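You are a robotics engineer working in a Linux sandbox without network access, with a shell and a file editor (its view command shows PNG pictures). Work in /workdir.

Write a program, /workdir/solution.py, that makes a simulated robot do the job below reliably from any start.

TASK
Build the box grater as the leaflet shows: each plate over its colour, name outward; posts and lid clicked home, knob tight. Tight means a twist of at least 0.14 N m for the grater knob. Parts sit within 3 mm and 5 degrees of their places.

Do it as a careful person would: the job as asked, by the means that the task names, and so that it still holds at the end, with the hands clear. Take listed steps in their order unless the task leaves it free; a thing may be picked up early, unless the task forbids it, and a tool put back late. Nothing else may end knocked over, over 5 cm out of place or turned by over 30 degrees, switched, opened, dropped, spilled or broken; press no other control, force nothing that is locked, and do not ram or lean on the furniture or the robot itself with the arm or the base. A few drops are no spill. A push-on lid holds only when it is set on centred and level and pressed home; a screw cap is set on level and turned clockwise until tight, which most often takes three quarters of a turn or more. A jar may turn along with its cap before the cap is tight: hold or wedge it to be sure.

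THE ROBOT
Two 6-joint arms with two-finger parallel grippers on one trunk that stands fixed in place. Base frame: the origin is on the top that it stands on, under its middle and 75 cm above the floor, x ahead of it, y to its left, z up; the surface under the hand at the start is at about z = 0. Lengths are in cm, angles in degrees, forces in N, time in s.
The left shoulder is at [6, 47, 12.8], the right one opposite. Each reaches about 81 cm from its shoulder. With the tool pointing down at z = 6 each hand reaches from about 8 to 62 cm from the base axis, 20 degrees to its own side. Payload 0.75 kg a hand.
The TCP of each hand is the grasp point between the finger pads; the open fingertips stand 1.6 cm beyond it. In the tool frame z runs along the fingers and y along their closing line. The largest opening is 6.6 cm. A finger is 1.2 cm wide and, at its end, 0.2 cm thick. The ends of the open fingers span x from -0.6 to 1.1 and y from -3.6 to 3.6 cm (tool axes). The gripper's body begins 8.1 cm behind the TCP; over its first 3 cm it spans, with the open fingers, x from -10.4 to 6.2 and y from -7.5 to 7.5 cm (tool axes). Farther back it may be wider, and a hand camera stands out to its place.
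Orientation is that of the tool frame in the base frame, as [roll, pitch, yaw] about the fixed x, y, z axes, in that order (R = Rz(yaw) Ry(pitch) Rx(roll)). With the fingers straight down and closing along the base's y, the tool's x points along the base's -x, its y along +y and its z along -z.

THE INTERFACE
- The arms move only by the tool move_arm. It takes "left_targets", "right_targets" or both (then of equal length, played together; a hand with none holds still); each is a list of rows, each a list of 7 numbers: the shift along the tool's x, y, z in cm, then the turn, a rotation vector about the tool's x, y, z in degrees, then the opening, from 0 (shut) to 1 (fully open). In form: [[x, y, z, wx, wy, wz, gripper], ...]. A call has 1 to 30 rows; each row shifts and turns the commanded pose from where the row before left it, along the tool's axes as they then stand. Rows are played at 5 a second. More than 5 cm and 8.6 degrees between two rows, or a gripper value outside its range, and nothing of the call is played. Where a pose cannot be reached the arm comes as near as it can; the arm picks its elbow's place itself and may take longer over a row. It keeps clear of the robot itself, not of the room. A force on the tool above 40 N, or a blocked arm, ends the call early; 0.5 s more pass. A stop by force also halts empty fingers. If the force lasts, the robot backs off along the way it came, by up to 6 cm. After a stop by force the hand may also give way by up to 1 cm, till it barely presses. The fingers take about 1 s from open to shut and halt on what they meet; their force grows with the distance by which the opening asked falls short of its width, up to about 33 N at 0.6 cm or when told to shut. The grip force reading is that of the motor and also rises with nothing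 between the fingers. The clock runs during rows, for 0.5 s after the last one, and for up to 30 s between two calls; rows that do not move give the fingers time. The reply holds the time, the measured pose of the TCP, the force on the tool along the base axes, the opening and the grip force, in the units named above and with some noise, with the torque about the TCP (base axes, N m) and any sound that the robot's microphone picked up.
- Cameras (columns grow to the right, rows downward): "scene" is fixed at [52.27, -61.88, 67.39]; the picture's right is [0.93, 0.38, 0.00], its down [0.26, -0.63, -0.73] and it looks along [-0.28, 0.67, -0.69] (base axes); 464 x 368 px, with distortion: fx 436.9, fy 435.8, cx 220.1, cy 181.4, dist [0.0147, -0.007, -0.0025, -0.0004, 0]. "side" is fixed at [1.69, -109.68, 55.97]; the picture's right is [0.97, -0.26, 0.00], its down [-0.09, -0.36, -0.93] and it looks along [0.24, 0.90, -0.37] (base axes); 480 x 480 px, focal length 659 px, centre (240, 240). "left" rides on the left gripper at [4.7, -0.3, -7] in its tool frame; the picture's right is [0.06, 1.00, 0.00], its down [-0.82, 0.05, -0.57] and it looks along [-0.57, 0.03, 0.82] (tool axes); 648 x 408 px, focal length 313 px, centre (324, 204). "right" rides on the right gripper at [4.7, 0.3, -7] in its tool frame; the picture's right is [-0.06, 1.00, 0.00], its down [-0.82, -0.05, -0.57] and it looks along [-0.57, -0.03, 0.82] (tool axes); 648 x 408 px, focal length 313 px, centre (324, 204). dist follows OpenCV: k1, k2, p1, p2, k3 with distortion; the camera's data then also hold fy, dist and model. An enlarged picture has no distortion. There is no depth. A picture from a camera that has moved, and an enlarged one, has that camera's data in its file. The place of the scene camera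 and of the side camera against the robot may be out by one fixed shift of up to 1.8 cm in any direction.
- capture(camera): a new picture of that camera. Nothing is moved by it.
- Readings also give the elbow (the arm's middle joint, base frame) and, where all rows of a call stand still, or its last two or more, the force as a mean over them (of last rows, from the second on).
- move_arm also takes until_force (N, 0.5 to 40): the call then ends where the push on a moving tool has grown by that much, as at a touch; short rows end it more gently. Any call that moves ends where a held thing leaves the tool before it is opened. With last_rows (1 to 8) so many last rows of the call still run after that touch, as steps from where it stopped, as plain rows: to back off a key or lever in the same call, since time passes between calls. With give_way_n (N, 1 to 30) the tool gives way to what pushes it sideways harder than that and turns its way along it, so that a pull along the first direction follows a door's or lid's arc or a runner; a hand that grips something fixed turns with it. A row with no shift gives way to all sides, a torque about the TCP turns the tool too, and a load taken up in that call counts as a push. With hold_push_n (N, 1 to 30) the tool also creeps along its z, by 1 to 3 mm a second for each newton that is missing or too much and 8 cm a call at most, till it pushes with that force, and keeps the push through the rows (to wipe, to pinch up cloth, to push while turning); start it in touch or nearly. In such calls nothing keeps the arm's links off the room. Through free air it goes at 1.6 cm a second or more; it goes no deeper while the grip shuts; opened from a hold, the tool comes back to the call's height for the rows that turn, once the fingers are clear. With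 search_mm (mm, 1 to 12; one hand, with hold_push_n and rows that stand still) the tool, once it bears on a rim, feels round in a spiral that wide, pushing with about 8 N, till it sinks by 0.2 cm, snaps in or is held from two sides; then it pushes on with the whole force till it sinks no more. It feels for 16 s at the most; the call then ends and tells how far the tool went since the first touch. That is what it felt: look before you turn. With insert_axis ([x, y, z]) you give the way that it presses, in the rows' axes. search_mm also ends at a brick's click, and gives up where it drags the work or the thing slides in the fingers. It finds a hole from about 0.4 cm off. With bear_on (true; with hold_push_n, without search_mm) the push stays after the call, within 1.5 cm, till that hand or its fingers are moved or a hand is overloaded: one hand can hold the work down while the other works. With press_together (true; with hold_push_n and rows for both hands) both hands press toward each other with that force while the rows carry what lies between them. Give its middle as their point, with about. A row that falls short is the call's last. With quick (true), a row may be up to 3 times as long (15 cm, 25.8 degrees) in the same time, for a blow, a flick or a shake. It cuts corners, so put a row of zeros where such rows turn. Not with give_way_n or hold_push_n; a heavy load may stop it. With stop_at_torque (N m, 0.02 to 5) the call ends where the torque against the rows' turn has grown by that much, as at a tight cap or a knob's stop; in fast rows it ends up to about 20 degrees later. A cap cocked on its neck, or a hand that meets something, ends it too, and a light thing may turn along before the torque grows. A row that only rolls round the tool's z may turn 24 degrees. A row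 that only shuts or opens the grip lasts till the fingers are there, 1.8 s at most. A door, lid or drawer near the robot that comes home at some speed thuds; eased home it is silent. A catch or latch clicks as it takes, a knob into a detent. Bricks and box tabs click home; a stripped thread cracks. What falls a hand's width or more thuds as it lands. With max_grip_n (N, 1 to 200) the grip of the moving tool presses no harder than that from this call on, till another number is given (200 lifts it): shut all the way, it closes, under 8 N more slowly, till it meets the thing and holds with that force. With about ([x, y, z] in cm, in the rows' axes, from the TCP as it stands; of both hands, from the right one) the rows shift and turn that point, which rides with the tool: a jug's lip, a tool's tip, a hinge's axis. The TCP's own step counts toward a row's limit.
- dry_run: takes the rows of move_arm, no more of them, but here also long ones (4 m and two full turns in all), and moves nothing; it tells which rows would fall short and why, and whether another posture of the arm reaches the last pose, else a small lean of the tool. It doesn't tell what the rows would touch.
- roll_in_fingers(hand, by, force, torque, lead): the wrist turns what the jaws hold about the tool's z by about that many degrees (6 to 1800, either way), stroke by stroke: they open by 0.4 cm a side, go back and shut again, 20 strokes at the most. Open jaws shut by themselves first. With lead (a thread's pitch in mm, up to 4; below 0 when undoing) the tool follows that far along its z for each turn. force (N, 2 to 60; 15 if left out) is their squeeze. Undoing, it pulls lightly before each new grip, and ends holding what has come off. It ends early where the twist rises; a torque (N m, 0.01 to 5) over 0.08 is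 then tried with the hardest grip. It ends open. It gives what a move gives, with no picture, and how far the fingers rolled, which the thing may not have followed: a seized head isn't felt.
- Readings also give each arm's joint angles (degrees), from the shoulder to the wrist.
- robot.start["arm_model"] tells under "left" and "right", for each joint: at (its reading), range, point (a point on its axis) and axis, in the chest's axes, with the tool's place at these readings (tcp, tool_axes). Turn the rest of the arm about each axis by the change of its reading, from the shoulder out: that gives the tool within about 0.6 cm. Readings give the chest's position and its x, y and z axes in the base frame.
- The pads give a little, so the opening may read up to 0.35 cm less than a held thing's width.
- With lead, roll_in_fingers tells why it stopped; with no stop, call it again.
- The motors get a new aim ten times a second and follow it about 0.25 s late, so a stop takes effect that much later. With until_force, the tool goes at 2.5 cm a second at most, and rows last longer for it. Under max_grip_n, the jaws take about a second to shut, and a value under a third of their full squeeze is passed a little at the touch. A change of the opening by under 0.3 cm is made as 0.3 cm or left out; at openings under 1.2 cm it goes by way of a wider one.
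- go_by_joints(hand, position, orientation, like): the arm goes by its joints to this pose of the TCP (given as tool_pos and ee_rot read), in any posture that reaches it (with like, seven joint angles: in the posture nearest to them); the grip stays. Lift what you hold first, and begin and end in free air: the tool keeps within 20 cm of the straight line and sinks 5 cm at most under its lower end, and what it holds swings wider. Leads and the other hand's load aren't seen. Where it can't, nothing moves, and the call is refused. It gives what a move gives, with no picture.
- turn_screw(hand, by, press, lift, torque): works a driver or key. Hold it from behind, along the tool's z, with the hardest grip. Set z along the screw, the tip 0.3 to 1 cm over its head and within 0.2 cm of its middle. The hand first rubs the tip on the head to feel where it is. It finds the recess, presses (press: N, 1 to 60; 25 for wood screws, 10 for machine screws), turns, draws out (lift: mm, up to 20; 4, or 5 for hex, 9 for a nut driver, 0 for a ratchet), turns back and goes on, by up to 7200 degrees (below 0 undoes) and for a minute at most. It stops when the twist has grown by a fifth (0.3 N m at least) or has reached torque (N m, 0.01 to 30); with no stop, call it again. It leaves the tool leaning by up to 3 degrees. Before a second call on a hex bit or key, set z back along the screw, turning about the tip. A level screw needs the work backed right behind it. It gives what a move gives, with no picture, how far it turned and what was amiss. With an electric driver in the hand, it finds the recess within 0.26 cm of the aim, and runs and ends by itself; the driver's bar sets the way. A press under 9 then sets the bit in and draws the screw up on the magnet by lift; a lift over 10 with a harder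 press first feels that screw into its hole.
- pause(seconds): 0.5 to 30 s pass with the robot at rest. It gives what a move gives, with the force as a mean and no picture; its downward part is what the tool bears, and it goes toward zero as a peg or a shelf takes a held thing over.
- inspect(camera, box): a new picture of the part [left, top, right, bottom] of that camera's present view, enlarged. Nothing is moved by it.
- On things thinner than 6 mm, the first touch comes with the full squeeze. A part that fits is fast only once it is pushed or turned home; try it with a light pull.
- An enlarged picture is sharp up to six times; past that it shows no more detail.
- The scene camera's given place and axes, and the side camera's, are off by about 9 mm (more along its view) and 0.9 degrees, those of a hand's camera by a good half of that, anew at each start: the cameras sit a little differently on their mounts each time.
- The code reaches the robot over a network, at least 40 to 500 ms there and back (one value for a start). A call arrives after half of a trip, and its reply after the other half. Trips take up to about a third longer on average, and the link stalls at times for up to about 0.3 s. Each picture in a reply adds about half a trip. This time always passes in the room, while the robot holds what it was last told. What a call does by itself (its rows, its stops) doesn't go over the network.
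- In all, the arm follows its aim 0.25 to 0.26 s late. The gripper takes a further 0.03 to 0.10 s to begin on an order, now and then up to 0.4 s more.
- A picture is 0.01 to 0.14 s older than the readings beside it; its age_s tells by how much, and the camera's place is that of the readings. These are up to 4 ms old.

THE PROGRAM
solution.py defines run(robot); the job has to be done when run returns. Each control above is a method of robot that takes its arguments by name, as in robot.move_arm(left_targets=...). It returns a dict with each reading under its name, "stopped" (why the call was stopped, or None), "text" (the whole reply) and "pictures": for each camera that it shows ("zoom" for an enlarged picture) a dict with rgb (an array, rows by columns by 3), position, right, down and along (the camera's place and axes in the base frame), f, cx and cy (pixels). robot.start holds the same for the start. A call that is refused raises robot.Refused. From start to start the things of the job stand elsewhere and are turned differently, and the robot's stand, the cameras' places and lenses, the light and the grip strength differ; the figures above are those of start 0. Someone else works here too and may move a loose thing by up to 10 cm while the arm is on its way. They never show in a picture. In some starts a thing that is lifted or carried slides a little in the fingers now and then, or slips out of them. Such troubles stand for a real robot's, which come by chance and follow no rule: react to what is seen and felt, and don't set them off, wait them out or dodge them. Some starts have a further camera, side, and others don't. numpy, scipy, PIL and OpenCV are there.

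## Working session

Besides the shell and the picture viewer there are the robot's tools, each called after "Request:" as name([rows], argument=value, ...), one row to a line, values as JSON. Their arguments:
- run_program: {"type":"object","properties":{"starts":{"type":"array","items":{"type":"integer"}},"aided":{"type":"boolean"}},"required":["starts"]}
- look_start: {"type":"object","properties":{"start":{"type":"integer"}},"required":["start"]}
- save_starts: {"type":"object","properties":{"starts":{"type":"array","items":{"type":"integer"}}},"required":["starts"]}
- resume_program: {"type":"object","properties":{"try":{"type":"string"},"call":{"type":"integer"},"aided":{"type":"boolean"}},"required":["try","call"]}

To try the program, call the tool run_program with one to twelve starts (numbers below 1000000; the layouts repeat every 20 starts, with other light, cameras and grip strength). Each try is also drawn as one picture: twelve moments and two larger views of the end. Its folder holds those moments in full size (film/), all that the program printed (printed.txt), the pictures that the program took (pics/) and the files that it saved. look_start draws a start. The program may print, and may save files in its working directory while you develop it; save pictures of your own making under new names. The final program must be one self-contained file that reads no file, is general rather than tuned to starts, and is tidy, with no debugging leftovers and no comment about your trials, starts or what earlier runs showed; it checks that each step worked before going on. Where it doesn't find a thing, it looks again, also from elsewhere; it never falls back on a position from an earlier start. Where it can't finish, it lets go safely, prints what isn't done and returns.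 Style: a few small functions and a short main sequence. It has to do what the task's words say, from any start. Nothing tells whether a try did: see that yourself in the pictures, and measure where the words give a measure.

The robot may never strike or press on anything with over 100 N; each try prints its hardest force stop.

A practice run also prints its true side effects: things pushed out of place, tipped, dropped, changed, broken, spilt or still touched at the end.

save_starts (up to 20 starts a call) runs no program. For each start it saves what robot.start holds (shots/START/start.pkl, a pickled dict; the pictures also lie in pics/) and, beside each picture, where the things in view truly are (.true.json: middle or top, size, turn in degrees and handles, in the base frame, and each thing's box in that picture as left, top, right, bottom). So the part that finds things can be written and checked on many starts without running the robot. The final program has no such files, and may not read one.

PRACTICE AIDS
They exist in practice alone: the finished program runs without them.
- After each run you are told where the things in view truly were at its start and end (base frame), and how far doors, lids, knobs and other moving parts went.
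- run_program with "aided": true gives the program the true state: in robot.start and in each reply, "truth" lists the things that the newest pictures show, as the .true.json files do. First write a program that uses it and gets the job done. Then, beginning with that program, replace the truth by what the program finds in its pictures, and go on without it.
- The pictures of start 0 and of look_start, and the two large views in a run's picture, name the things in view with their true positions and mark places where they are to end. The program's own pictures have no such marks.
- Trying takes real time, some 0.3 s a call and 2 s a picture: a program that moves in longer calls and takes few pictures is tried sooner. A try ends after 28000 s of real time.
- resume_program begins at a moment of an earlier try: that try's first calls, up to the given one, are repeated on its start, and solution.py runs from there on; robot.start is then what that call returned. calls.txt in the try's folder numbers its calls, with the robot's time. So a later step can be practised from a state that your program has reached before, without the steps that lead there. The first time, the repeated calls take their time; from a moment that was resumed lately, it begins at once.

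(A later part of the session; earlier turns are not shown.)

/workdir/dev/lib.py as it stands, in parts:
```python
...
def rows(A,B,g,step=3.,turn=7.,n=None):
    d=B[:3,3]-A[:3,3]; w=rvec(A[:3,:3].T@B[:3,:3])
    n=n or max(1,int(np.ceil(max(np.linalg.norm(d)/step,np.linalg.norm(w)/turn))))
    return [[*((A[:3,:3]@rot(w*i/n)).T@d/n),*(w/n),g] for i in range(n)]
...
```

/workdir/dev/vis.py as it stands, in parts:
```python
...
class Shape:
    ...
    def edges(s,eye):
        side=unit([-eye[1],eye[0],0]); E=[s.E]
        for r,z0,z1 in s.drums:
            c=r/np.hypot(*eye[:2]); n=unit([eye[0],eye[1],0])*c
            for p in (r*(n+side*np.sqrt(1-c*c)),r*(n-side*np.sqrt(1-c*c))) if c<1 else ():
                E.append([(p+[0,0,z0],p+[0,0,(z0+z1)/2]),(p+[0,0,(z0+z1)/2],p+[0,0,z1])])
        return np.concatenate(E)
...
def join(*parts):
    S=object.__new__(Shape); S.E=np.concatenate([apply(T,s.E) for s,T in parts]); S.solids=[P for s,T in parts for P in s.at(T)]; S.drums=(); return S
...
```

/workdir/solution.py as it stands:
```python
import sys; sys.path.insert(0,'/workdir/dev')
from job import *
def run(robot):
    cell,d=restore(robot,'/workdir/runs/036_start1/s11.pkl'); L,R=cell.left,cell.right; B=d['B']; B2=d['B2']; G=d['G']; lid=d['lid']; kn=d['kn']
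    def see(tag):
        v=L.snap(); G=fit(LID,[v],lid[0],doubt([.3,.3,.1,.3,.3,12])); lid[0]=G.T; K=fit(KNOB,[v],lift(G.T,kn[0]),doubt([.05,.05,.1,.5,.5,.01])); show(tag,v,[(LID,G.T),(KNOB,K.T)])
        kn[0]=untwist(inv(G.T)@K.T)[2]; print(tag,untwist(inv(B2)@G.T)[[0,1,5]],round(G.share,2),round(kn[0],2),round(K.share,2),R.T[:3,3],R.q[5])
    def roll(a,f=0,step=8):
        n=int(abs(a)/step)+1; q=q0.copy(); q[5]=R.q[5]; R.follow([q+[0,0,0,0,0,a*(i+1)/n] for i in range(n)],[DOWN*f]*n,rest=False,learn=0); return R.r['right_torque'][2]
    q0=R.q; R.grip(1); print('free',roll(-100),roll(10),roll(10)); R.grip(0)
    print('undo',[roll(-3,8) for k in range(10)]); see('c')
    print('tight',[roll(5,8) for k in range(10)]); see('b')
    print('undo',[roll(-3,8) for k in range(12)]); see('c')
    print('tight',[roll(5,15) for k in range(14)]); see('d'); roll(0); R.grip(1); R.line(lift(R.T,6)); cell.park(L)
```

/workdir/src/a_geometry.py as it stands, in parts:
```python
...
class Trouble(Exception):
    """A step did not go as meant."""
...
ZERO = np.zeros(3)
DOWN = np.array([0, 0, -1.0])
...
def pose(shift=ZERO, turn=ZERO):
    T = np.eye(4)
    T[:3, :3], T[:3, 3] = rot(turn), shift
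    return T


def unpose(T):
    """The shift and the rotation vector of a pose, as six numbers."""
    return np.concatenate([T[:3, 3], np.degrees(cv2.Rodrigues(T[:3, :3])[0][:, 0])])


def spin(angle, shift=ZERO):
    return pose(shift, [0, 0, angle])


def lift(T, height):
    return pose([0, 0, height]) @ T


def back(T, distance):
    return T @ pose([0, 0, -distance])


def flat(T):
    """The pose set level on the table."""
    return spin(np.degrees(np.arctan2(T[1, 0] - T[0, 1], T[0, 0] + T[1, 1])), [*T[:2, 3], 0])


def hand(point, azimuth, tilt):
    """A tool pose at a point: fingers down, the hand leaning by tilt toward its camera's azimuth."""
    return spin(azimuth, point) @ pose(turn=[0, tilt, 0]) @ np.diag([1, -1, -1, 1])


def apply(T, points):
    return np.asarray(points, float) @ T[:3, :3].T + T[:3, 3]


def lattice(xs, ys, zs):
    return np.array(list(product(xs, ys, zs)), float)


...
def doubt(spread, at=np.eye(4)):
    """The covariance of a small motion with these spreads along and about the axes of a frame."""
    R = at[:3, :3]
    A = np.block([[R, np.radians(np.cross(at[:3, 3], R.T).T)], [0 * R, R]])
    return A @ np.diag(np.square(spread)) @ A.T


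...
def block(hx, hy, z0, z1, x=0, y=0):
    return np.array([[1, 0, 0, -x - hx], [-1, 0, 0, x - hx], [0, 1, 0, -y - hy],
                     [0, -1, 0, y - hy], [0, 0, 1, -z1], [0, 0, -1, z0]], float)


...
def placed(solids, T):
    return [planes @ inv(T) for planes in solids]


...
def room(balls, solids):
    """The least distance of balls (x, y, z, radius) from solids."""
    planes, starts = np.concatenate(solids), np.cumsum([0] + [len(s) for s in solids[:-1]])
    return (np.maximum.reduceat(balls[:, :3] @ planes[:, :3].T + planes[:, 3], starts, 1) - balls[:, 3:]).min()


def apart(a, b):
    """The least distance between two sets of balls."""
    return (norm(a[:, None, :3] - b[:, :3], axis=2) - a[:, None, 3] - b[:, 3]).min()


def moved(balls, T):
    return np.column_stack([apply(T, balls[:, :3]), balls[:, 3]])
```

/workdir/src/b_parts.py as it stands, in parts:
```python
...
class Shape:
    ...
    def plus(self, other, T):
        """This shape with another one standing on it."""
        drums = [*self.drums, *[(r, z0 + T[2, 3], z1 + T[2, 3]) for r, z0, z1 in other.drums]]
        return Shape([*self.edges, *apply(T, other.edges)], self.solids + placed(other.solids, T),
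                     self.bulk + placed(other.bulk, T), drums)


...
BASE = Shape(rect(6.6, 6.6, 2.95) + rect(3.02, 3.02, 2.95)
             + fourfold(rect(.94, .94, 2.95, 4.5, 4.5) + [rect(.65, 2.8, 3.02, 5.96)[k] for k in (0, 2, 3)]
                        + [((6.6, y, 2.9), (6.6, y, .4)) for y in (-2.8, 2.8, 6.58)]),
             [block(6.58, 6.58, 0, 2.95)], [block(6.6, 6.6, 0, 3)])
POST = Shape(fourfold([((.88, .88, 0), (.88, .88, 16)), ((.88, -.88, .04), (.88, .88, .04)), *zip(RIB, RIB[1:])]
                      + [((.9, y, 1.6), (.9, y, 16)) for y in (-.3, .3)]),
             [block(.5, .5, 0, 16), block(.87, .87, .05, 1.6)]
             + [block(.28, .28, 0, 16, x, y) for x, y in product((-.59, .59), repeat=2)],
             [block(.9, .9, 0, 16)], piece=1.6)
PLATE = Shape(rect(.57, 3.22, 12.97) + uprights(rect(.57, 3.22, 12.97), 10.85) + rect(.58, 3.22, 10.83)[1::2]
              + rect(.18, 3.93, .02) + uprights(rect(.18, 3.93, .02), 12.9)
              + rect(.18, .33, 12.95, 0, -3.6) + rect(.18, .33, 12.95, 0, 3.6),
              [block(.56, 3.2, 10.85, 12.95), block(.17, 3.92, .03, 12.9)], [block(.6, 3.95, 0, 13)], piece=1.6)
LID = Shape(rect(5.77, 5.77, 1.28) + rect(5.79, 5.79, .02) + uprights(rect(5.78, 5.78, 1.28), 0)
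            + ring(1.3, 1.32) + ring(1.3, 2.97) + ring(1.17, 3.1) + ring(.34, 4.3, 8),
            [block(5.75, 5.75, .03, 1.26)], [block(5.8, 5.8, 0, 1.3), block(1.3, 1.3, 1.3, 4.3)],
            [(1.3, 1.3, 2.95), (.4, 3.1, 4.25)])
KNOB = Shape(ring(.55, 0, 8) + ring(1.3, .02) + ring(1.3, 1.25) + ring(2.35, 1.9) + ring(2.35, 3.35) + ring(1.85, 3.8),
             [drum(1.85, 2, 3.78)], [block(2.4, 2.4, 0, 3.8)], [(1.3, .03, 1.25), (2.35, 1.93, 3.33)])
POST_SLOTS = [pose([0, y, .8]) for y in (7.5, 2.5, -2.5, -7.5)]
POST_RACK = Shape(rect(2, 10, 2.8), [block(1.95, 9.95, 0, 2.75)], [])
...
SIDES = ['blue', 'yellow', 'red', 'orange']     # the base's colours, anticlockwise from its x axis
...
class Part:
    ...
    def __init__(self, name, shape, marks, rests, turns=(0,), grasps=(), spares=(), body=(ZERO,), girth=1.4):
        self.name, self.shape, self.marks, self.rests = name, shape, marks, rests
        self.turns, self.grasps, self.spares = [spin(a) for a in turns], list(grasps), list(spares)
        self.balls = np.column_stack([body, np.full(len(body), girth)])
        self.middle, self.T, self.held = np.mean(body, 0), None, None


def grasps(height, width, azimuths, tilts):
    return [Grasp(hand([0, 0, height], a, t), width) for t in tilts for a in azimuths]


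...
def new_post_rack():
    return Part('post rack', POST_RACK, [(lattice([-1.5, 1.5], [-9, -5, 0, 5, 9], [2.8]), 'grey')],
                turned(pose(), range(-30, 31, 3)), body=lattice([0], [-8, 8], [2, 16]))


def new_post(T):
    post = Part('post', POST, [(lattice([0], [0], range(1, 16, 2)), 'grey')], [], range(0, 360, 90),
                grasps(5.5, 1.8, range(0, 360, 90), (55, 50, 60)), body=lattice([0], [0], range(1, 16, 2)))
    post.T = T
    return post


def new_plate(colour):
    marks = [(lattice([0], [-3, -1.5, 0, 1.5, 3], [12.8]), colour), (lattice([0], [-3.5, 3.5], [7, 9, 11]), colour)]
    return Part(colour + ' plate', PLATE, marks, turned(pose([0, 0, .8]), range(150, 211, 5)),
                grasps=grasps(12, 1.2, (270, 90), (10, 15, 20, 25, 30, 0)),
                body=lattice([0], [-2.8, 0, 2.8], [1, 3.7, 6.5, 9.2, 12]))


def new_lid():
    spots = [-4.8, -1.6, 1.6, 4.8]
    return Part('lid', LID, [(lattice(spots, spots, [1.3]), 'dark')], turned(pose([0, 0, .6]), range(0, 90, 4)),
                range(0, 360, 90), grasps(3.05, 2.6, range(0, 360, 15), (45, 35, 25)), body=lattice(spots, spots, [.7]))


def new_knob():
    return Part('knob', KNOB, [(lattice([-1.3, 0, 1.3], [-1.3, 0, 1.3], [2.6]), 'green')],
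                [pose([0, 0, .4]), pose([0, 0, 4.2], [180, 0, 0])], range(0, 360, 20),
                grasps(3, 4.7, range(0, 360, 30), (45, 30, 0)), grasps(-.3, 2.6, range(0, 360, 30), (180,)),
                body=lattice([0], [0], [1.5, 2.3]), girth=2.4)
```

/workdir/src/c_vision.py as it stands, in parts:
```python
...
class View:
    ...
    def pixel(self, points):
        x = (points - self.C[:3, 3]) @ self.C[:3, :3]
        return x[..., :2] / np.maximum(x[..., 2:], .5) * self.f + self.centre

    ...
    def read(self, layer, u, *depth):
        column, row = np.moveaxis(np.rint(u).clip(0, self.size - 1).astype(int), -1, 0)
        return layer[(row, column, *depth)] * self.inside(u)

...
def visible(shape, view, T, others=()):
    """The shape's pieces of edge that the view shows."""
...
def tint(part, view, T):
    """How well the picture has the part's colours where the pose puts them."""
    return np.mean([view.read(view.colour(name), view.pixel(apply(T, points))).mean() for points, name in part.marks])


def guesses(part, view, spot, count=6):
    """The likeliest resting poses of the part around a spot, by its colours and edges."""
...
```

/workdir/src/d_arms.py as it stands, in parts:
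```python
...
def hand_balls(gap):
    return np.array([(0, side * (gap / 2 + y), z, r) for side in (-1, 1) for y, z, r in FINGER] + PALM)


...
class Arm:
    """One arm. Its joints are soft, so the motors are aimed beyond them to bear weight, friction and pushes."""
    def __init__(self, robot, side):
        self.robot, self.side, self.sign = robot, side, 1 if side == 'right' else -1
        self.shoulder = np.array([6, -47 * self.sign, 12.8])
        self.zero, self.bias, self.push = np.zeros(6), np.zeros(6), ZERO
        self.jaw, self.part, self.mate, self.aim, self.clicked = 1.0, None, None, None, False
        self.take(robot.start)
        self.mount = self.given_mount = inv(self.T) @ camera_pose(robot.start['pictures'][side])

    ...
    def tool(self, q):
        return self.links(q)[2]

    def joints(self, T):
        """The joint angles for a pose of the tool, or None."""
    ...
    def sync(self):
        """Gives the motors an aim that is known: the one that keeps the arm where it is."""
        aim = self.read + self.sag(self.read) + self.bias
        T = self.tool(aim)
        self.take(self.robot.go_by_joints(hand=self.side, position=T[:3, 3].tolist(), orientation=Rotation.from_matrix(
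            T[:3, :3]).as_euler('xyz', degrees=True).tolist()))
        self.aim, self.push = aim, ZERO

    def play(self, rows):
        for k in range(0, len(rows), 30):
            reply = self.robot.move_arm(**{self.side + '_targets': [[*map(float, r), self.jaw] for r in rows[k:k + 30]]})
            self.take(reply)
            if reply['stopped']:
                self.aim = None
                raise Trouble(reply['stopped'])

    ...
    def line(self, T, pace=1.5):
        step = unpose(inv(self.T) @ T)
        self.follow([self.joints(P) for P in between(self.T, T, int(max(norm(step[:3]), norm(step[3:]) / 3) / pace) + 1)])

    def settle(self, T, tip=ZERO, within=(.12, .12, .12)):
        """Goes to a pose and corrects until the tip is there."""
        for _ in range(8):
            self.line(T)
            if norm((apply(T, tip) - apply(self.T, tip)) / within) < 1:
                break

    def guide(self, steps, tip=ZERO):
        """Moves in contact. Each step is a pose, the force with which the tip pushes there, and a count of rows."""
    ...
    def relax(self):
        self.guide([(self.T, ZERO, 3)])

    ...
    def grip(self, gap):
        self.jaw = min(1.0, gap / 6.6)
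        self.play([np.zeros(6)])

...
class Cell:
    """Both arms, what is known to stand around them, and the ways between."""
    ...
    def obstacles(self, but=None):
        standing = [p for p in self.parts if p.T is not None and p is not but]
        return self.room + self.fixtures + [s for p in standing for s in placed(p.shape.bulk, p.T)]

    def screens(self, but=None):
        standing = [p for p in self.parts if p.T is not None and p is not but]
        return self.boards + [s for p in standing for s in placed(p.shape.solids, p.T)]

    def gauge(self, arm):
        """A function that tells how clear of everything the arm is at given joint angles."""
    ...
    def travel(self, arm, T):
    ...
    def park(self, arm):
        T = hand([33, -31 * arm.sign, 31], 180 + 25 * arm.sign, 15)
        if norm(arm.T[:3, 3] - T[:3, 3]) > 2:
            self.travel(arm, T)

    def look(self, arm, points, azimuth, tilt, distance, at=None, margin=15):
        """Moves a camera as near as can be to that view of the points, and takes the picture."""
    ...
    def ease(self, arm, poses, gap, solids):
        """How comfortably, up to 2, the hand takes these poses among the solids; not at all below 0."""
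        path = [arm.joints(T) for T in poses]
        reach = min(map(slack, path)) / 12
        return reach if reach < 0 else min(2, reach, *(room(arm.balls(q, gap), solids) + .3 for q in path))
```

View /workdir/dev/m1.png

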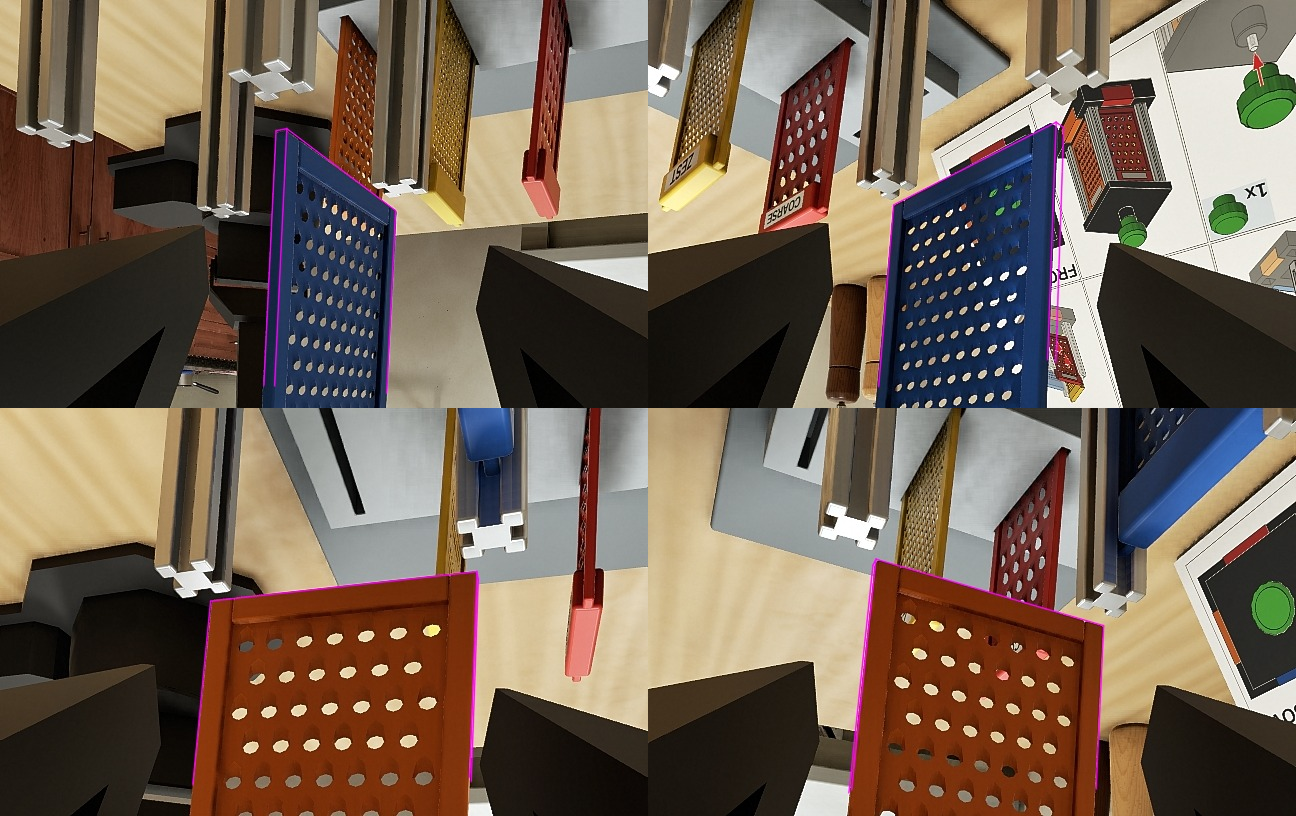

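```bash
cd /workdir; cat > src/e_find.py <<'EOF'
# ---------------------------------------------------------------- finding things

AROUND = [ZERO] + [apply(spin(a), [18, 0, 0]) for a in (180, 0, 90, 270, 135, 45, 225, 315)]


def match(cell, part, views, T, spread):
    return fit(part.shape, views, T, doubt(spread, pose(part.middle)), cell.screens(part))


def find(cell, part, view, spot):
    """The part's pose where the picture shows it around a spot, else None."""
    fits = [match(cell, part, [view], T, [.5, .5, .5, 3, 3, 4]) for T in guesses(part, view, spot)]
    score, k = max((f.share * min(1, f.count / 20) * tint(part, view, f.T), k) for k, f in enumerate(fits))
    return fits[k].T if score > .35 else None


def confirm(cell, part, view, spread=(.3, .3, .2, 1.5, 1.5, 2)):
    """Takes the part's pose anew from a picture that should show it."""
    seen = match(cell, part, [view], part.T, spread)
    if seen.share < .7 or tint(part, view, seen.T) < .3:
        part.spot, part.T = part.T[:3, 3], None
        raise Trouble(f'the {part.name} is not where it was')
    part.T = seen.T


def search(cell, part):
    """Looks for the part around the spot where it is expected, then farther off."""
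    for spot in [part.spot * [1, 1, 0] + shift for shift in AROUND]:
        arm = min((a for a in cell.arms if not a.part), key=lambda a: norm(a.shoulder - spot))
        try:
            cell.park(arm.mate)
            part.T = find(cell, part, cell.look(arm, spot + lattice([-20, 20], [-20, 20], [3]), 180 + 30 * arm.sign, 0, 38), spot)
            if part.T is not None:
                outline = apply(part.T, part.shape.edges[:, 0])
                return confirm(cell, part, cell.look(arm, outline, 180 + 50 * arm.sign, 15, 28, part, 25), [.5, .5, .4, 2, 2, 3])
        except Trouble:
            part.T = None
    raise Trouble(f'the {part.name} is not to be found')


def calibrate(cell):
    """Both hands look at the base from all sides, which tells how their joints and cameras are really set."""
    base, sights = cell.grater, []
    for arm, views in ((cell.right, [(170, 0), (150, 15), (225, 25), (285, 25), (310, 5), (240, -5)]),
                       (cell.left, [(150, 15), (110, 40), (75, 45), (40, 20), (95, 5)])):
        cell.park(arm.mate)
        for azimuth, tilt in views:
            view = cell.look(arm, apply(base.T, base.balls[:, :3]), azimuth, tilt, 31, base, 30)
            T = find(cell, base, view, base.T[:3, 3])
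            seen = match(cell, base, [view], base.T if T is None else T, [.2, .2, .4, 2, 2, 2])
            if seen.share > .8:
                weight = np.linalg.cholesky(inv(seen.cov + doubt([.03, .03, .03, .06, .06, .06]))).T
                sights.append((cell.arms.index(arm), arm.read, inv(view.C) @ seen.T, weight))

    def misfit(x):
        settings, B = x[3:].reshape(2, 4, 3), spin(x[2], [*x[:2], 0])
        eyes = [cell.arms[k].tool(q + settings[k, :2].ravel()) @ cell.arms[k].given_mount @ pose(*settings[k, 2:])
                for k, q, _, _ in sights]
        return np.concatenate([x[3:] / np.tile([1, .4, .4, 2, 2, 3] + [.4] * 6, 2)]
                              + [weight @ unpose(inv(eye @ T) @ B) for eye, (_, _, T, weight) in zip(eyes, sights)])

    best = least_squares(misfit, np.r_[unpose(base.T)[[0, 1, 5]], np.zeros(24)], loss='soft_l1', f_scale=2)
    if (abs(best.fun[24:]).reshape(-1, 6).max(1) < 8).sum() < 9:
        base.spot, base.T = base.T[:3, 3], None
        raise Trouble('the views of the base do not agree')
    for arm, settings in zip(cell.arms, best.x[3:].reshape(2, 4, 3)):
        arm.zero, arm.mount = settings[:2].ravel(), arm.given_mount @ pose(*settings[2:])
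    base.T = spin(best.x[2], [*best.x[:2], 0])


def find_base(cell):
    cell.grater.spot = (cell.left.T + cell.right.T)[:3, 3] / 2
    search(cell, cell.grater)
    cell.grater.T = flat(cell.grater.T)
    calibrate(cell)


def survey(cell):
    """Finds the parts to either side of the base, and from them the boards and the leaflet's stand."""
    middle = cell.grater.T[:3, 3]
    rack, lid, knob = new_post_rack(), new_lid(), new_knob()
    plates = {colour: new_plate(colour) for colour in SIDES}
    cell.parts = [cell.grater, rack, lid, knob, *plates.values()]
    for part in cell.parts[1:]:
        part.spot = middle + {rack: [10, 20, 0], lid: [-3, 20, 0], knob: [0, 35, 0]}.get(part, [3, -18, 0])
        search(cell, part)
    row = flat(plates['blue'].T)
    row[:2, 3] = np.mean([plate.T[:2, 3] for plate in plates.values()], 0)
    cell.boards = (placed([block(11.5, 5, 0, 2.8), block(13, 12, 0, .8, 0, 4)], row)
                   + placed([block(2, 10, 0, 2.8), block(13, 12, 0, .8, -8.5)], flat(rack.T)))
    cell.fixtures = cell.boards + [np.vstack([block(30, 60, 0, 27, 70), [-.81, 0, .59, .81 * (rack.T[0, 3] + 5.5)]])]
    posts = [new_post(flat(rack.T) @ slot) for slot in POST_SLOTS]
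    cell.parts[1:2] = posts
    return posts, plates, lid, knob


EOF
cat > src/f_job.py <<'EOF'
# ---------------------------------------------------------------- handling

def comfort(cell, arm, part, held, way):
    """How comfortably a hand that holds the part so takes it along the way, and with which of its symmetries."""
    solids, gap = cell.obstacles(part), part.grasps[0].width + 1.5
    ease, k = max((cell.ease(arm, [T @ turn @ inv(held) for T in way], gap, solids), k) for k, turn in enumerate(part.turns))
    return ease, part.turns[k]


def best_grasp(cell, part, holds, way):
    """The arm and the grasp that take the part where it stands, and along the way if one is given."""
    solids, choices = cell.obstacles(part), [(0, None, None)]
    for arm, (rank, grasp) in product(cell.arms, enumerate(holds)):
        T = part.T @ grasp.T
        ease = cell.ease(arm, [T, back(T, 5), lift(T, 3)], min(6.6, grasp.width + 2), solids)
        if ease > 0 and way:
            ease = min(ease, comfort(cell, arm, part, inv(grasp.T), way)[0])
        choices.append((ease * (1 - .3 * rank / len(holds)), arm, grasp))
    return max(choices, key=lambda choice: choice[0])[1:]


def take(cell, arm, part, grasp):
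    """Looks once more from close by, and closes the fingers on the part."""
    arm.jaw = min(1, (grasp.width + 2.4) / 6.6)
    cell.travel(arm, back(part.T @ grasp.T, 5))
    confirm(cell, part, arm.snap())
    arm.line(back(part.T @ grasp.T, 2))
    arm.settle(part.T @ grasp.T)
    arm.grip(0)
    if abs(arm.gap - grasp.width) > .5:
        part.spot, part.T = part.T[:3, 3], None
        raise Trouble(f'the fingers missed the {part.name}')
    arm.part, arm.width, part.held, part.T = part, arm.gap, inv(arm.T) @ part.T, None


def rise(cell, arm):
    """Lifts the held part straight up until it is clear of everything."""
    balls, solids = moved(arm.part.balls, arm.T @ arm.part.held), cell.obstacles()
    height = next((h for h in range(2, 20) if room(balls + [0, 0, h, 0], solids) > .5), 4)
    arm.line(lift(arm.T, height), .7)


def release(arm, distance=5):
    arm.relax()
    part, arm.part = arm.part, None
    part.T = arm.T @ part.held
    arm.grip(arm.gap + 2.2)
    arm.line(back(arm.T, distance))


def measure(cell, arm):
    """The held part as the hand's own camera sees it; it may have slid or pivoted between the fingers."""
    part, view = arm.part, arm.snap()
    fits = [fit(part.shape, [view], arm.T @ part.held, doubt([.3 * k, .08, .3 * k, .5 * k, 3 * k, .5 * k], inv(part.held)),
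                cell.screens()) for k in (1, 3)]
    seen = fits[int(fits[1].share > fits[0].share + .1)]
    part.held = inv(arm.T) @ seen.T
    return seen


def meeting(cell, giver, part, way):
    """Where the part can pass to the other hand: its pose there, and that hand's grasp."""
    taker, solids, choices = giver.mate, cell.obstacles(), [(0, None, None)]
    load = moved(hand_balls(giver.gap), inv(part.held))
    holds = [(min(comfort(cell, taker, part, inv(g.T), way)[0], apart(load, moved(hand_balls(g.width + 2), g.T)) + 1), g)
             for g in part.grasps]
    for point, azimuth, tilt, roll in product(lattice([30, 38], [-6, 6], [30]), (-30, 0, 30), (30, 60, 90), range(0, 360, 45)):
        T = hand(point, azimuth - 90 * giver.sign, tilt) @ spin(roll)
        given = cell.ease(giver, [T], giver.gap, solids)
        for ease, grasp in holds:
            if min(given, ease) > choices[-1][0]:
                G = T @ part.held @ grasp.T
                ease = min(given, ease, cell.ease(taker, [G, back(G, 5)], 6.6, solids))
                choices += [(ease, T, grasp)] * bool(ease > choices[-1][0])
    return choices[-1][1:]


def hand_over(cell, giver, part, way):
    T, grasp = meeting(cell, giver, part, way)
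    if grasp is None:
        raise Trouble(f'the {part.name} cannot be passed on')
    cell.travel(giver, T)
    part.T, giver.part = measure(cell, giver).T, None
    held, giver.part = part.held, None
    try:
        take(cell, giver.mate, part, grasp)
    except Trouble:
        giver.part, part.held, part.T = part, held, None
        raise
    giver.grip(giver.gap + 2.2)
    giver.line(back(giver.T, 6))
    cell.park(giver)


def fetch(cell, part, way):
    """Gets the part into a hand that can take it along the way, and returns that arm."""
    if all(arm.part is not part for arm in cell.arms):
        if part.T is None:
            search(cell, part)
        arm, grasp = best_grasp(cell, part, part.grasps, way)
        if arm is None:
            arm, grasp = best_grasp(cell, part, part.spares + part.grasps, None)
        if arm is None:
            part.spot, part.T = part.T[:3, 3], None
            raise Trouble(f'no hand can take the {part.name}')
        cell.park(arm.mate)
        take(cell, arm, part, grasp)
        rise(cell, arm)
    arm = next(arm for arm in cell.arms if arm.part is part)
    measure(cell, arm)
    if comfort(cell, arm, part, part.held, way)[0] > -.3:
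        return arm
    hand_over(cell, arm, part, way)
    return arm.mate


def watch(cell, arm, points, azimuth, tilt, distance):
    """A view of points on the grater, and the grater's pose in it."""
    view = cell.look(arm, points, azimuth, tilt, distance, cell.grater)
    load = placed(arm.mate.part.shape.solids, arm.mate.T @ arm.mate.part.held) if arm.mate.part else []
    seen = fit(cell.grater.shape, [view], cell.grater.T, doubt([.3, .3, .1, .3, .3, 1.5]), load)
    if seen.share < .55:
        cell.grater.spot, cell.grater.T = cell.grater.T[:3, 3], None
        raise Trouble('the base is not where it was')
    return view, seen.T


def align(cell, arm, mouth, site):
    """Measures, with both cameras, where the grater stands and how the held part hangs over it."""
    grater, part, own = cell.grater, arm.part, measure(cell, arm)
    sights = [watch(cell, arm.mate, apply(grater.T @ mouth, site.points), azimuth, site.tilt, site.distance)
              for azimuth in {'left': (60, 130), 'right': (215, 300)}[arm.mate.side]]
    grater.T = flat(sights[0][1])
    for view, T in sights:
        view.C = grater.T @ inv(T) @ view.C
    seen = fit(part.shape, [view for view, _ in sights], own.T,
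               own.cov + doubt([.15, .15, .15, .8, .8, .5], inv(part.held)), cell.screens())
    if seen.share < .6:
        raise Trouble(f'the {part.name} is not seen well')
    part.held = inv(arm.T) @ seen.T


# ---------------------------------------------------------------- joining

def sunk(arm, mouth):
    return mouth[2, 3] - (arm.T @ arm.part.held)[2, 3]


def push(arm, steps):
    """Guides the held part through poses, each with a force and a count of rows."""
    arm.guide([(T @ inv(arm.part.held), force, rows) for T, force, rows in steps], arm.part.held[:3, 3])


def tap(arm, mouth, depth, need):
    """Lowers the held part level into its mouth, lightly, so that it stays on the rim if it is off."""
    for _ in range(2):
        arm.settle(lift(mouth, .3) @ inv(arm.part.held), arm.part.held[:3, 3], (.08, .08, .27))
        push(arm, [(lift(mouth, -.1), ZERO, 1), (lift(mouth, -depth), .5 * DOWN, 1)])
        if sunk(arm, mouth) > need:
            return
        arm.line(lift(arm.T, 1))
    raise Trouble(f'the {arm.part.name} does not go in')


def click_home(arm, T):
    for force in (6, 12, 18, 24, 30):
        push(arm, [(T, force * DOWN, 3)])
        if arm.clicked:
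            return
    raise Trouble(f'the {arm.part.name} does not click')


def enter_post(cell, arm, mouth):
    """Dips the leaning post's low corner into the socket, draws it to that side and rights it."""
    def leaning(corner, gap, z, angle):
        return mouth @ pose(corner * (.95 - gap) + [0, 0, z], np.cross(DOWN, corner) * -angle) @ pose(-.9 * corner) @ inv(held)

    held, solids = arm.part.held, cell.obstacles()
    corner = max(lattice([-1, 1], [-1, 1], [0]), key=lambda c: cell.ease(arm, [leaning(c, 0, z, 12) for z in (-.8, 1)], 1.8, solids))
    tip, side = apply(held, .9 * corner), mouth[:3, :3] @ corner
    arm.settle(leaning(corner, .3, .35, 11), tip, (.15, .15, .3))
    arm.guide([(leaning(corner, .3, -.3, 11), 1.5 * DOWN, 4), (leaning(corner, -.08, -.45, 11), .7 * side + DOWN, 5),
               (leaning(corner, 0, -.7, 3), .3 * side + 1.5 * DOWN, 5), (leaning(corner, .05, -1.2, 0), 3 * DOWN, 4)], tip)
    if sunk(arm, mouth) < .7:
        raise Trouble('the post does not go in')
    click_home(arm, lift(mouth, -1.7))


def enter_plate(cell, arm, mouth):
    tap(arm, mouth, .8, .5)
    for depth in (2, 4, 7, 10, 13, 14.6):
        push(arm, [(lift(mouth, -depth), 2 * DOWN * (depth > 13), 4)])
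        if sunk(arm, mouth) < depth - .8:
            raise Trouble('the plate sticks')


def enter_lid(cell, arm, mouth):
    tap(arm, mouth, .7, .35)
    click_home(arm, lift(mouth, -.9))


def enter_knob(cell, arm, mouth):
    tap(arm, mouth, .6, .22)
    push(arm, [(lift(mouth, -.8), 4 * DOWN, 2)])


Site = namedtuple('Site', 'enter depth points tilt distance')     # how a part goes in, and how that is watched
POST_SITE = Site(enter_post, 1.6, np.vstack([lattice([-3, 3], [-3, 3], [0, 3]), [0, 0, 9]]), 25, 23)
PLATE_SITE = Site(enter_plate, 14.4, lattice([-1, 1], [-5, 5], [-2, 6]), 45, 22)
LID_SITE = Site(enter_lid, .75, lattice([-6, 6], [-6, 6], [-5, 3]), 30, 25)
KNOB_SITE = Site(enter_knob, .4, lattice([-4, 4], [-4, 4], [-3, 4]), 45, 18)


def install(cell, part, seat, site):
    """Puts the part into its seat on the grater, and sees that it is there."""
    grater = cell.grater
    way = [lift(grater.T @ seat, h) for h in (0, site.depth / 2, site.depth + 3)]
    arm = fetch(cell, part, way)
    mouth = lift(seat, site.depth) @ comfort(cell, arm, part, part.held, way)[1]
    if norm((arm.T @ part.held - grater.T @ mouth)[:3, 3]) > 4:
        cell.park(arm.mate)
        cell.travel(arm, lift(grater.T @ mouth, 3) @ inv(part.held))
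    arm.line(lift(grater.T @ mouth, 1) @ inv(part.held))
    align(cell, arm, mouth, site)
    arm.clicked = False
    site.enter(cell, arm, grater.T @ mouth)
    release(arm)
    cell.parts.remove(part)
    grater.shape = grater.shape.plus(part.shape, seat)


def twist_knob(cell, arm, knob):
    """One stroke on the knob, pressing down so that the grater stays; whether it came tight."""
    def upright(T):
        return arm.tool(np.r_[arm.joints(hand(T[:3, 3] + [0, 0, 3], 180, 0))[:5], -140])

    arm.roll(arm.q, -140)
    confirm(cell, knob, arm.snap(), [.3, .3, .1, .3, .3, .01])
    arm.settle(upright(knob.T))
    arm.grip(0)
    if abs(arm.gap - 4.7) > .4:
        raise Trouble('the fingers missed the knob')
    q = arm.q
    for angle in range(-124, 141, 16):
        arm.roll(q, angle, 8 * DOWN)
        if arm.twist > .5:
            break
    tight = arm.twist > .5
    arm.relax()
    arm.grip(6.6)
    return tight


def tighten(cell, knob):
    knob.T, arm = lift(cell.grater.T, 20.3), cell.right
    cell.park(arm.mate)
    arm.jaw = 1.0
    cell.travel(arm, hand(knob.T[:3, 3] + [0, 0, 8], 235, 0))
    for _ in range(12):
        if twist_knob(cell, arm, knob):
            return arm.line(lift(arm.T, 6))
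    raise Trouble('the knob does not come tight')


# ---------------------------------------------------------------- the job

def recover(cell):
    """After trouble: notes what has been lost, gets the hands clear and finds the grater if it has moved."""
    for arm in cell.arms:
        part = arm.part
        if part and arm.gap < arm.width - .5:
            part.spot, arm.part = (arm.T @ part.held)[:3, 3], None
        if arm.part:
            rise(cell, arm)
        elif cell.gauge(arm)(arm.q) < 1 or arm.jaw == 0:
            arm.grip(max(arm.gap + 2, 4))
            arm.line(back(arm.T, 5))
    if cell.grater.T is None and cell.boards:
        search(cell, cell.grater)
        cell.grater.T = flat(cell.grater.T)


def attempt(cell, step, *args):
    """Does a step, going on from wherever a trouble left it."""
    for k in range(8):
        try:
            if k:
                recover(cell)
            return step(cell, *args)
        except (Trouble, cell.left.robot.Refused) as trouble:
            reason = trouble
    raise Trouble(reason)


def run(robot):
    cell = Cell(robot)
    attempt(cell, find_base)
    posts, plates, lid, knob = attempt(cell, survey)
    for post, (y, x) in zip(posts, product((-4.5, 4.5), repeat=2)):
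        attempt(cell, install, post, pose([x, y, 1.4]), POST_SITE)
    for colour in ('blue', 'orange', 'yellow', 'red'):
        attempt(cell, install, plates[colour], spin(90 * SIDES.index(colour)) @ pose([4.5, 0, 3]), PLATE_SITE)
    attempt(cell, install, lid, pose([0, 0, 16.65]), LID_SITE)
    attempt(cell, install, knob, pose([0, 0, 20.55]), KNOB_SITE)
    attempt(cell, tighten, knob)
    for arm in cell.arms:
        cell.park(arm)
EOF
cat > dev/hooks.py <<'EOF'


# ================================================================ development hooks
import pickle as _pk, time as _tm, sys as _sys
np.set_printoptions(precision=2, suppress=True, linewidth=200)
_log = open('log.txt', 'w'); _N = {'pic': 0, 'call': 0, 'step': 0, 't': 0}
def say(*a, loud=False):
    print(f"[{_N['call']} {_N['t']:.0f}s]", *a, file=_log, flush=True)
    if loud: print(f"[{_N['call']} {_N['t']:.0f}s]", *a, flush=True)
class _Robot:
    def __init__(s, r): s.r = r; s.start = r.start; s.Refused = r.Refused
    def __getattr__(s, name):
        if name.startswith('__'): raise AttributeError(name)
        def call(**k):
            out = getattr(s.r, name)(**k); _N['call'] += 1; _N['t'] = out.get('time', _N['t'])
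            x = [l for l in out['text'].split('\n') if not l.startswith(('left', 'right', 'chest', 'time'))]
            if name in ('move_arm', 'go_by_joints') and (x or out['stopped']): say('   !', x, out['stopped'])
            return out
        return call
_NAMES = {id(BASE): 'base', id(POST): 'post', id(PLATE): 'plate', id(LID): 'lid', id(KNOB): 'knob', id(POST_RACK): 'rack'}
def overlay(v, shape, T, others=()):
    im = np.ascontiguousarray(v.rgb[..., ::-1]); E = visible(shape, v, T, others)
    for a, b in (v.pixel(apply(T, E)) * 16 if len(E) else []):
        cv2.line(im, tuple(a.astype(int)), tuple(b.astype(int)), (255, 0, 255), 1, cv2.LINE_AA, 4)
    return im
_fit, _snap, _find, _attempt, _run, _tap, _push, _take, _rec, _ls = fit, Arm.snap, find, attempt, run, tap, push, take, recover, least_squares
def snap(self, *a, **k):
    v = _snap(self, *a, **k); _N['pic'] += 1; v.n = _N['pic']
    _pk.dump(({'rgb': cv2.imencode('.png', v.rgb)[1], 'f': v.f, 'cx': v.centre[0] + .5, 'cy': v.centre[1] + .5}, v.C, v.screens), open(f'v{v.n:03d}.pkl', 'wb')); return v
Arm.snap = snap
def fit(shape, views, T, cov, others=(), **k):
    F = _fit(shape, views, T, cov, others, **k); who = _sys._getframe(1).f_code.co_name
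    if who == 'match': who = _sys._getframe(2).f_code.co_name
    if who != 'find':
        name = _NAMES.get(id(shape), 'grater'); say('  fit', who, name, [v.n for v in views], unpose(inv(T) @ F.T), round(F.share, 2), F.count, 'at', F.T[:3, 3])
        for v in views: cv2.imwrite(f'o{v.n:03d}_{who}_{name}.jpg', overlay(v, shape, F.T, others), [1, 88])
    return F
def find(cell, part, view, spot):
    t = _tm.process_time(); T = _find(cell, part, view, spot)
    say('  find', part.name, view.n, spot, None if T is None else (unpose(T), round(tint(part, view, T), 2)), round(_tm.process_time() - t, 1)); return T
def least_squares(*a, **k):
    r = _ls(*a, **k); say('cal', r.x, abs(r.fun[24:]).reshape(-1, 6).max(1)); return r
def push(arm, steps):
    _push(arm, steps); say('  push', unpose(inv(steps[-1][0]) @ arm.T @ arm.part.held), steps[-1][1][2], 'z', round((arm.T @ arm.part.held)[2, 3], 2))
def take(cell, arm, part, grasp):
    T = part.T @ grasp.T; say(' take', part.name, arm.side, 'z', T[:3, 2], 'x', T[:3, 0]); _take(cell, arm, part, grasp); say('  gap', arm.gap)
_roll = Arm.roll
def roll(self, q, angle, force=ZERO):
    _roll(self, q, angle, force); _log.write(f' {self.twist}'); 
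Arm.roll = roll
def attempt(cell, step, *args):
    _N['step'] += 1; name = getattr(args[0], 'name', '') if args else ''; say('STEP', _N['step'], step.__name__, name)
    def wrapped(cell, *args):
        robots = [a.robot for a in cell.arms]
        try: return step(cell, *args)
        except Exception as e:
            say('TROUBLE', step.__name__, name, repr(e)[:160], loud=True); raise
    return _attempt(cell, wrapped, *args)
def recover(cell):
    try: _rec(cell)
    except Exception as e:
        say('TROUBLE in recover', repr(e)[:160], loud=True); raise
def run(robot):
    t = _tm.time()
    try: _run(_Robot(robot))
    finally: say('END real', round(_tm.time() - t), 'cpu', round(_tm.process_time()), loud=True)
EOF
cat > dev/build.py <<'EOF'
import glob,sys
text=''.join(open(f).read() for f in sorted(glob.glob('/workdir/src/*.py')))
open('/workdir/dev/main.py','w').write(text)
for f in sys.argv[1:]: text+=open('/workdir/dev/'+f+'.py').read()
open('/workdir/solution.py','w').write(text); compile(text,'solution.py','exec'); print(text.count('\n'),'lines')
EOF
cat > dev/only_survey.py <<'EOF'
def install(*a): raise SystemExit
_r2 = run
def run(robot):
    try: _r2(robot)
    except (SystemExit, Trouble) as e: print(repr(e))
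EOF
python3 - <<'EOF'
import re
p='/workdir/src/b_parts.py'; s=open(p).read()
s=s.replace("self.middle, self.T, self.held = np.mean(body, 0), None, None","self.middle, self.T, self.spot, self.held = np.mean(body, 0), None, None, None")
open(p,'w').write(s)
p='/workdir/src/d_arms.py'; s=open(p).read()
s=s.replace("""        reach = min(map(slack, path)) / 12
        return reach if reach < 0 else min(2, reach, *(room(arm.balls(q, gap), solids) + .3 for q in path))""",
"""        reach = min(2, min(map(slack, path)) / 10)
        space = min(2, *(room(arm.balls(q, gap), solids) + .3 for q in path)) if reach > 0 else reach
        return 2 * reach * space / (reach + space) if space > 0 else space""")
s=s.replace("self.jaw, self.part, self.mate, self.aim, self.clicked = 1.0, None, None, None, False","self.jaw, self.part, self.width, self.mate, self.aim, self.clicked = 1.0, None, 0, None, None, False")
open(p,'w').write(s)
EOF
tail -c 200 src/a_geometry.py | cat -A | tail -4; python3 dev/build.py hooks only_survey
```

```text
def moved(balls, T):$
    return np.column_stack([apply(T, balls[:, :3]), balls[:, 3]])$
$
$
1173 lines
```

Request:
run_program(starts=[2,9])

```text
start 2: the program ran to its end; ended at 787 s after 335 calls; force stops 0; side effects: none; picture: runs/039_start2/film.png
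truly, at the start (base frame, cm): grater base middle [26.0, -7.0, 1.5], turned -90.0 degrees; coarse grating plate middle [32.6, -26.5, 7.3], turned -87.0 degrees; medium grating plate middle [20.6, -27.2, 7.3], turned -87.0 degrees; fine grating plate middle [38.5, -26.2, 7.3], turned -87.0 degrees; zest grating plate middle [26.6, -26.8, 7.3], turned -87.0 degrees; grooved post middle [38.0, 22.1, 8.8], turned -90.0 degrees; grooved post middle [38.0, 17.1, 8.8], turned -90.0 degrees; grooved post middle [38.0, 12.1, 8.8], turned -90.0 degrees; grooved post middle [38.0, 7.1, 8.8], turned -90.0 degrees; grater lid middle [24.5, 10.6, 3.0], turned -90.0 degrees; grater knob middle [11.6, 32.8, 1.9], turned -150.0 degrees; grater frame board middle [29.5, 14.6, 1.4], turned -90.0 degrees; grater plate board middle [30.1, -30.6, 1.4], turned -87.0 degrees; grater leaflet middle [56.5, -4.1, 13.3], turned -89.0 degrees; checked towel middle [59.1, 40.4, 1.9], its own corners [[55.2, 50.6, 0.1], [49.8, 41.1, 0.1], [66.9, 35.1, 1.0], [67.2, 38.5, 0.1]], 22% lying open
truly, at the end (base frame, cm): grater base middle [26.0, -7.0, 1.5], turned -90.0 degrees; coarse grating plate middle [32.6, -26.5, 7.3], turned -87.0 degrees; medium grating plate middle [20.6, -27.2, 7.3], turned -87.0 degrees; fine grating plate middle [38.5, -26.2, 7.3], turned -87.0 degrees; zest grating plate middle [26.6, -26.8, 7.3], turned -87.0 degrees; grooved post middle [38.0, 22.1, 8.8], turned -90.0 degrees; grooved post middle [38.0, 17.1, 8.8], turned -90.0 degrees; grooved post middle [38.0, 12.1, 8.8], turned -90.0 degrees; grooved post middle [38.0, 7.1, 8.8], turned -90.0 degrees; grater lid middle [24.5, 10.6, 3.0], turned -90.0 degrees; grater knob middle [11.6, 32.8, 1.9], turned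 -150.0 degrees; grater plate board middle [30.1, -30.6, 1.4], turned -87.0 degrees; grater frame board middle [29.5, 14.6, 1.4], turned -90.0 degrees; checked towel middle [59.1, 40.4, 1.9], its own corners [[55.2, 50.6, 0.1], [49.8, 41.1, 0.1], [66.9, 35.1, 1.0], [67.2, 38.5, 0.1]], 22% lying open; salt mill middle [64.0, -60.0, 9.0], turned -90.0 degrees
[69 177s] TROUBLE survey  Trouble('the yellow plate is not to be found')
[107 263s] TROUBLE survey  Trouble('the yellow plate is not to be found')
[145 349s] TROUBLE survey  Trouble('the yellow plate is not to be found')
[183 436s] TROUBLE survey  Trouble('the yellow plate is not to be found')
[221 523s] TROUBLE survey  Trouble('the yellow plate is not to be found')
[259 610s] TROUBLE survey  Trouble('the yellow plate is not to be found')
[297 698s] TROUBLE survey  Trouble('the yellow plate is not to be found')
[335 787s] TROUBLE survey  Trouble('the yellow plate is not to be found')
[335 787s] END real 914 cpu 240
Trouble(Trouble('the yellow plate is not to be found'))

start 9: the program ran to its end; ended at 162 s after 67 calls; force stops 0; side effects: none; picture: runs/039_start9/film.png
truly, at the start (base frame, cm): grater base middle [26.0, -12.0, 1.5], turned -90.0 degrees; coarse grating plate middle [32.2, -29.6, 7.3], turned -90.0 degrees; medium grating plate middle [20.2, -29.6, 7.3], turned -90.0 degrees; fine grating plate middle [38.2, -29.6, 7.3], turned -90.0 degrees; zest grating plate middle [26.2, -29.6, 7.3], turned -90.0 degrees; grooved post middle [36.6, 16.4, 8.8], turned -94.0 degrees; grooved post middle [36.3, 11.5, 8.8], turned -94.0 degrees; grooved post middle [36.0, 6.5, 8.8], turned -94.0 degrees; grooved post middle [35.6, 1.5, 8.8], turned -94.0 degrees; grater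 lid middle [16.4, 17.5, 2.8], turned -108.0 degrees; grater knob middle [27.8, 15.5, 2.7], turned -9.0 degrees; grater plate board middle [29.5, -33.6, 1.4], turned -90.0 degrees; grater frame board middle [27.6, 9.5, 1.4], turned -94.0 degrees; grater leaflet middle [56.6, -22.3, 13.3], turned -93.0 degrees
truly, at the end (base frame, cm): grater base middle [26.0, -12.0, 1.5], turned -90.0 degrees; coarse grating plate middle [32.2, -29.6, 7.3], turned -90.0 degrees; medium grating plate middle [20.2, -29.6, 7.3], turned -90.0 degrees; fine grating plate middle [38.2, -29.6, 7.3], turned -90.0 degrees; zest grating plate middle [26.2, -29.6, 7.3], turned -90.0 degrees; grooved post middle [36.6, 16.4, 8.8], turned -94.0 degrees; grooved post middle [36.3, 11.5, 8.8], turned -94.0 degrees; grooved post middle [36.0, 6.5, 8.8], turned -94.0 degrees; grooved post middle [35.6, 1.5, 8.8], turned -94.0 degrees; grater lid middle [16.4, 17.5, 2.8], turned -108.0 degrees; grater knob middle [27.8, 15.5, 2.7], turned -9.0 degrees; grater plate board middle [29.5, -33.6, 1.4], turned -90.0 degrees; grater frame board middle [27.6, 9.5, 1.4], turned -94.0 degrees; checked towel middle [59.1, 35.4, 1.9], its own corners [[55.2, 45.6, 0.1], [49.9, 36.1, 0.1], [66.9, 30.1, 1.0], [67.2, 33.5, 0.1]], 22% lying open
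[67 161s] END real 207 cpu 62
SystemExit()
```

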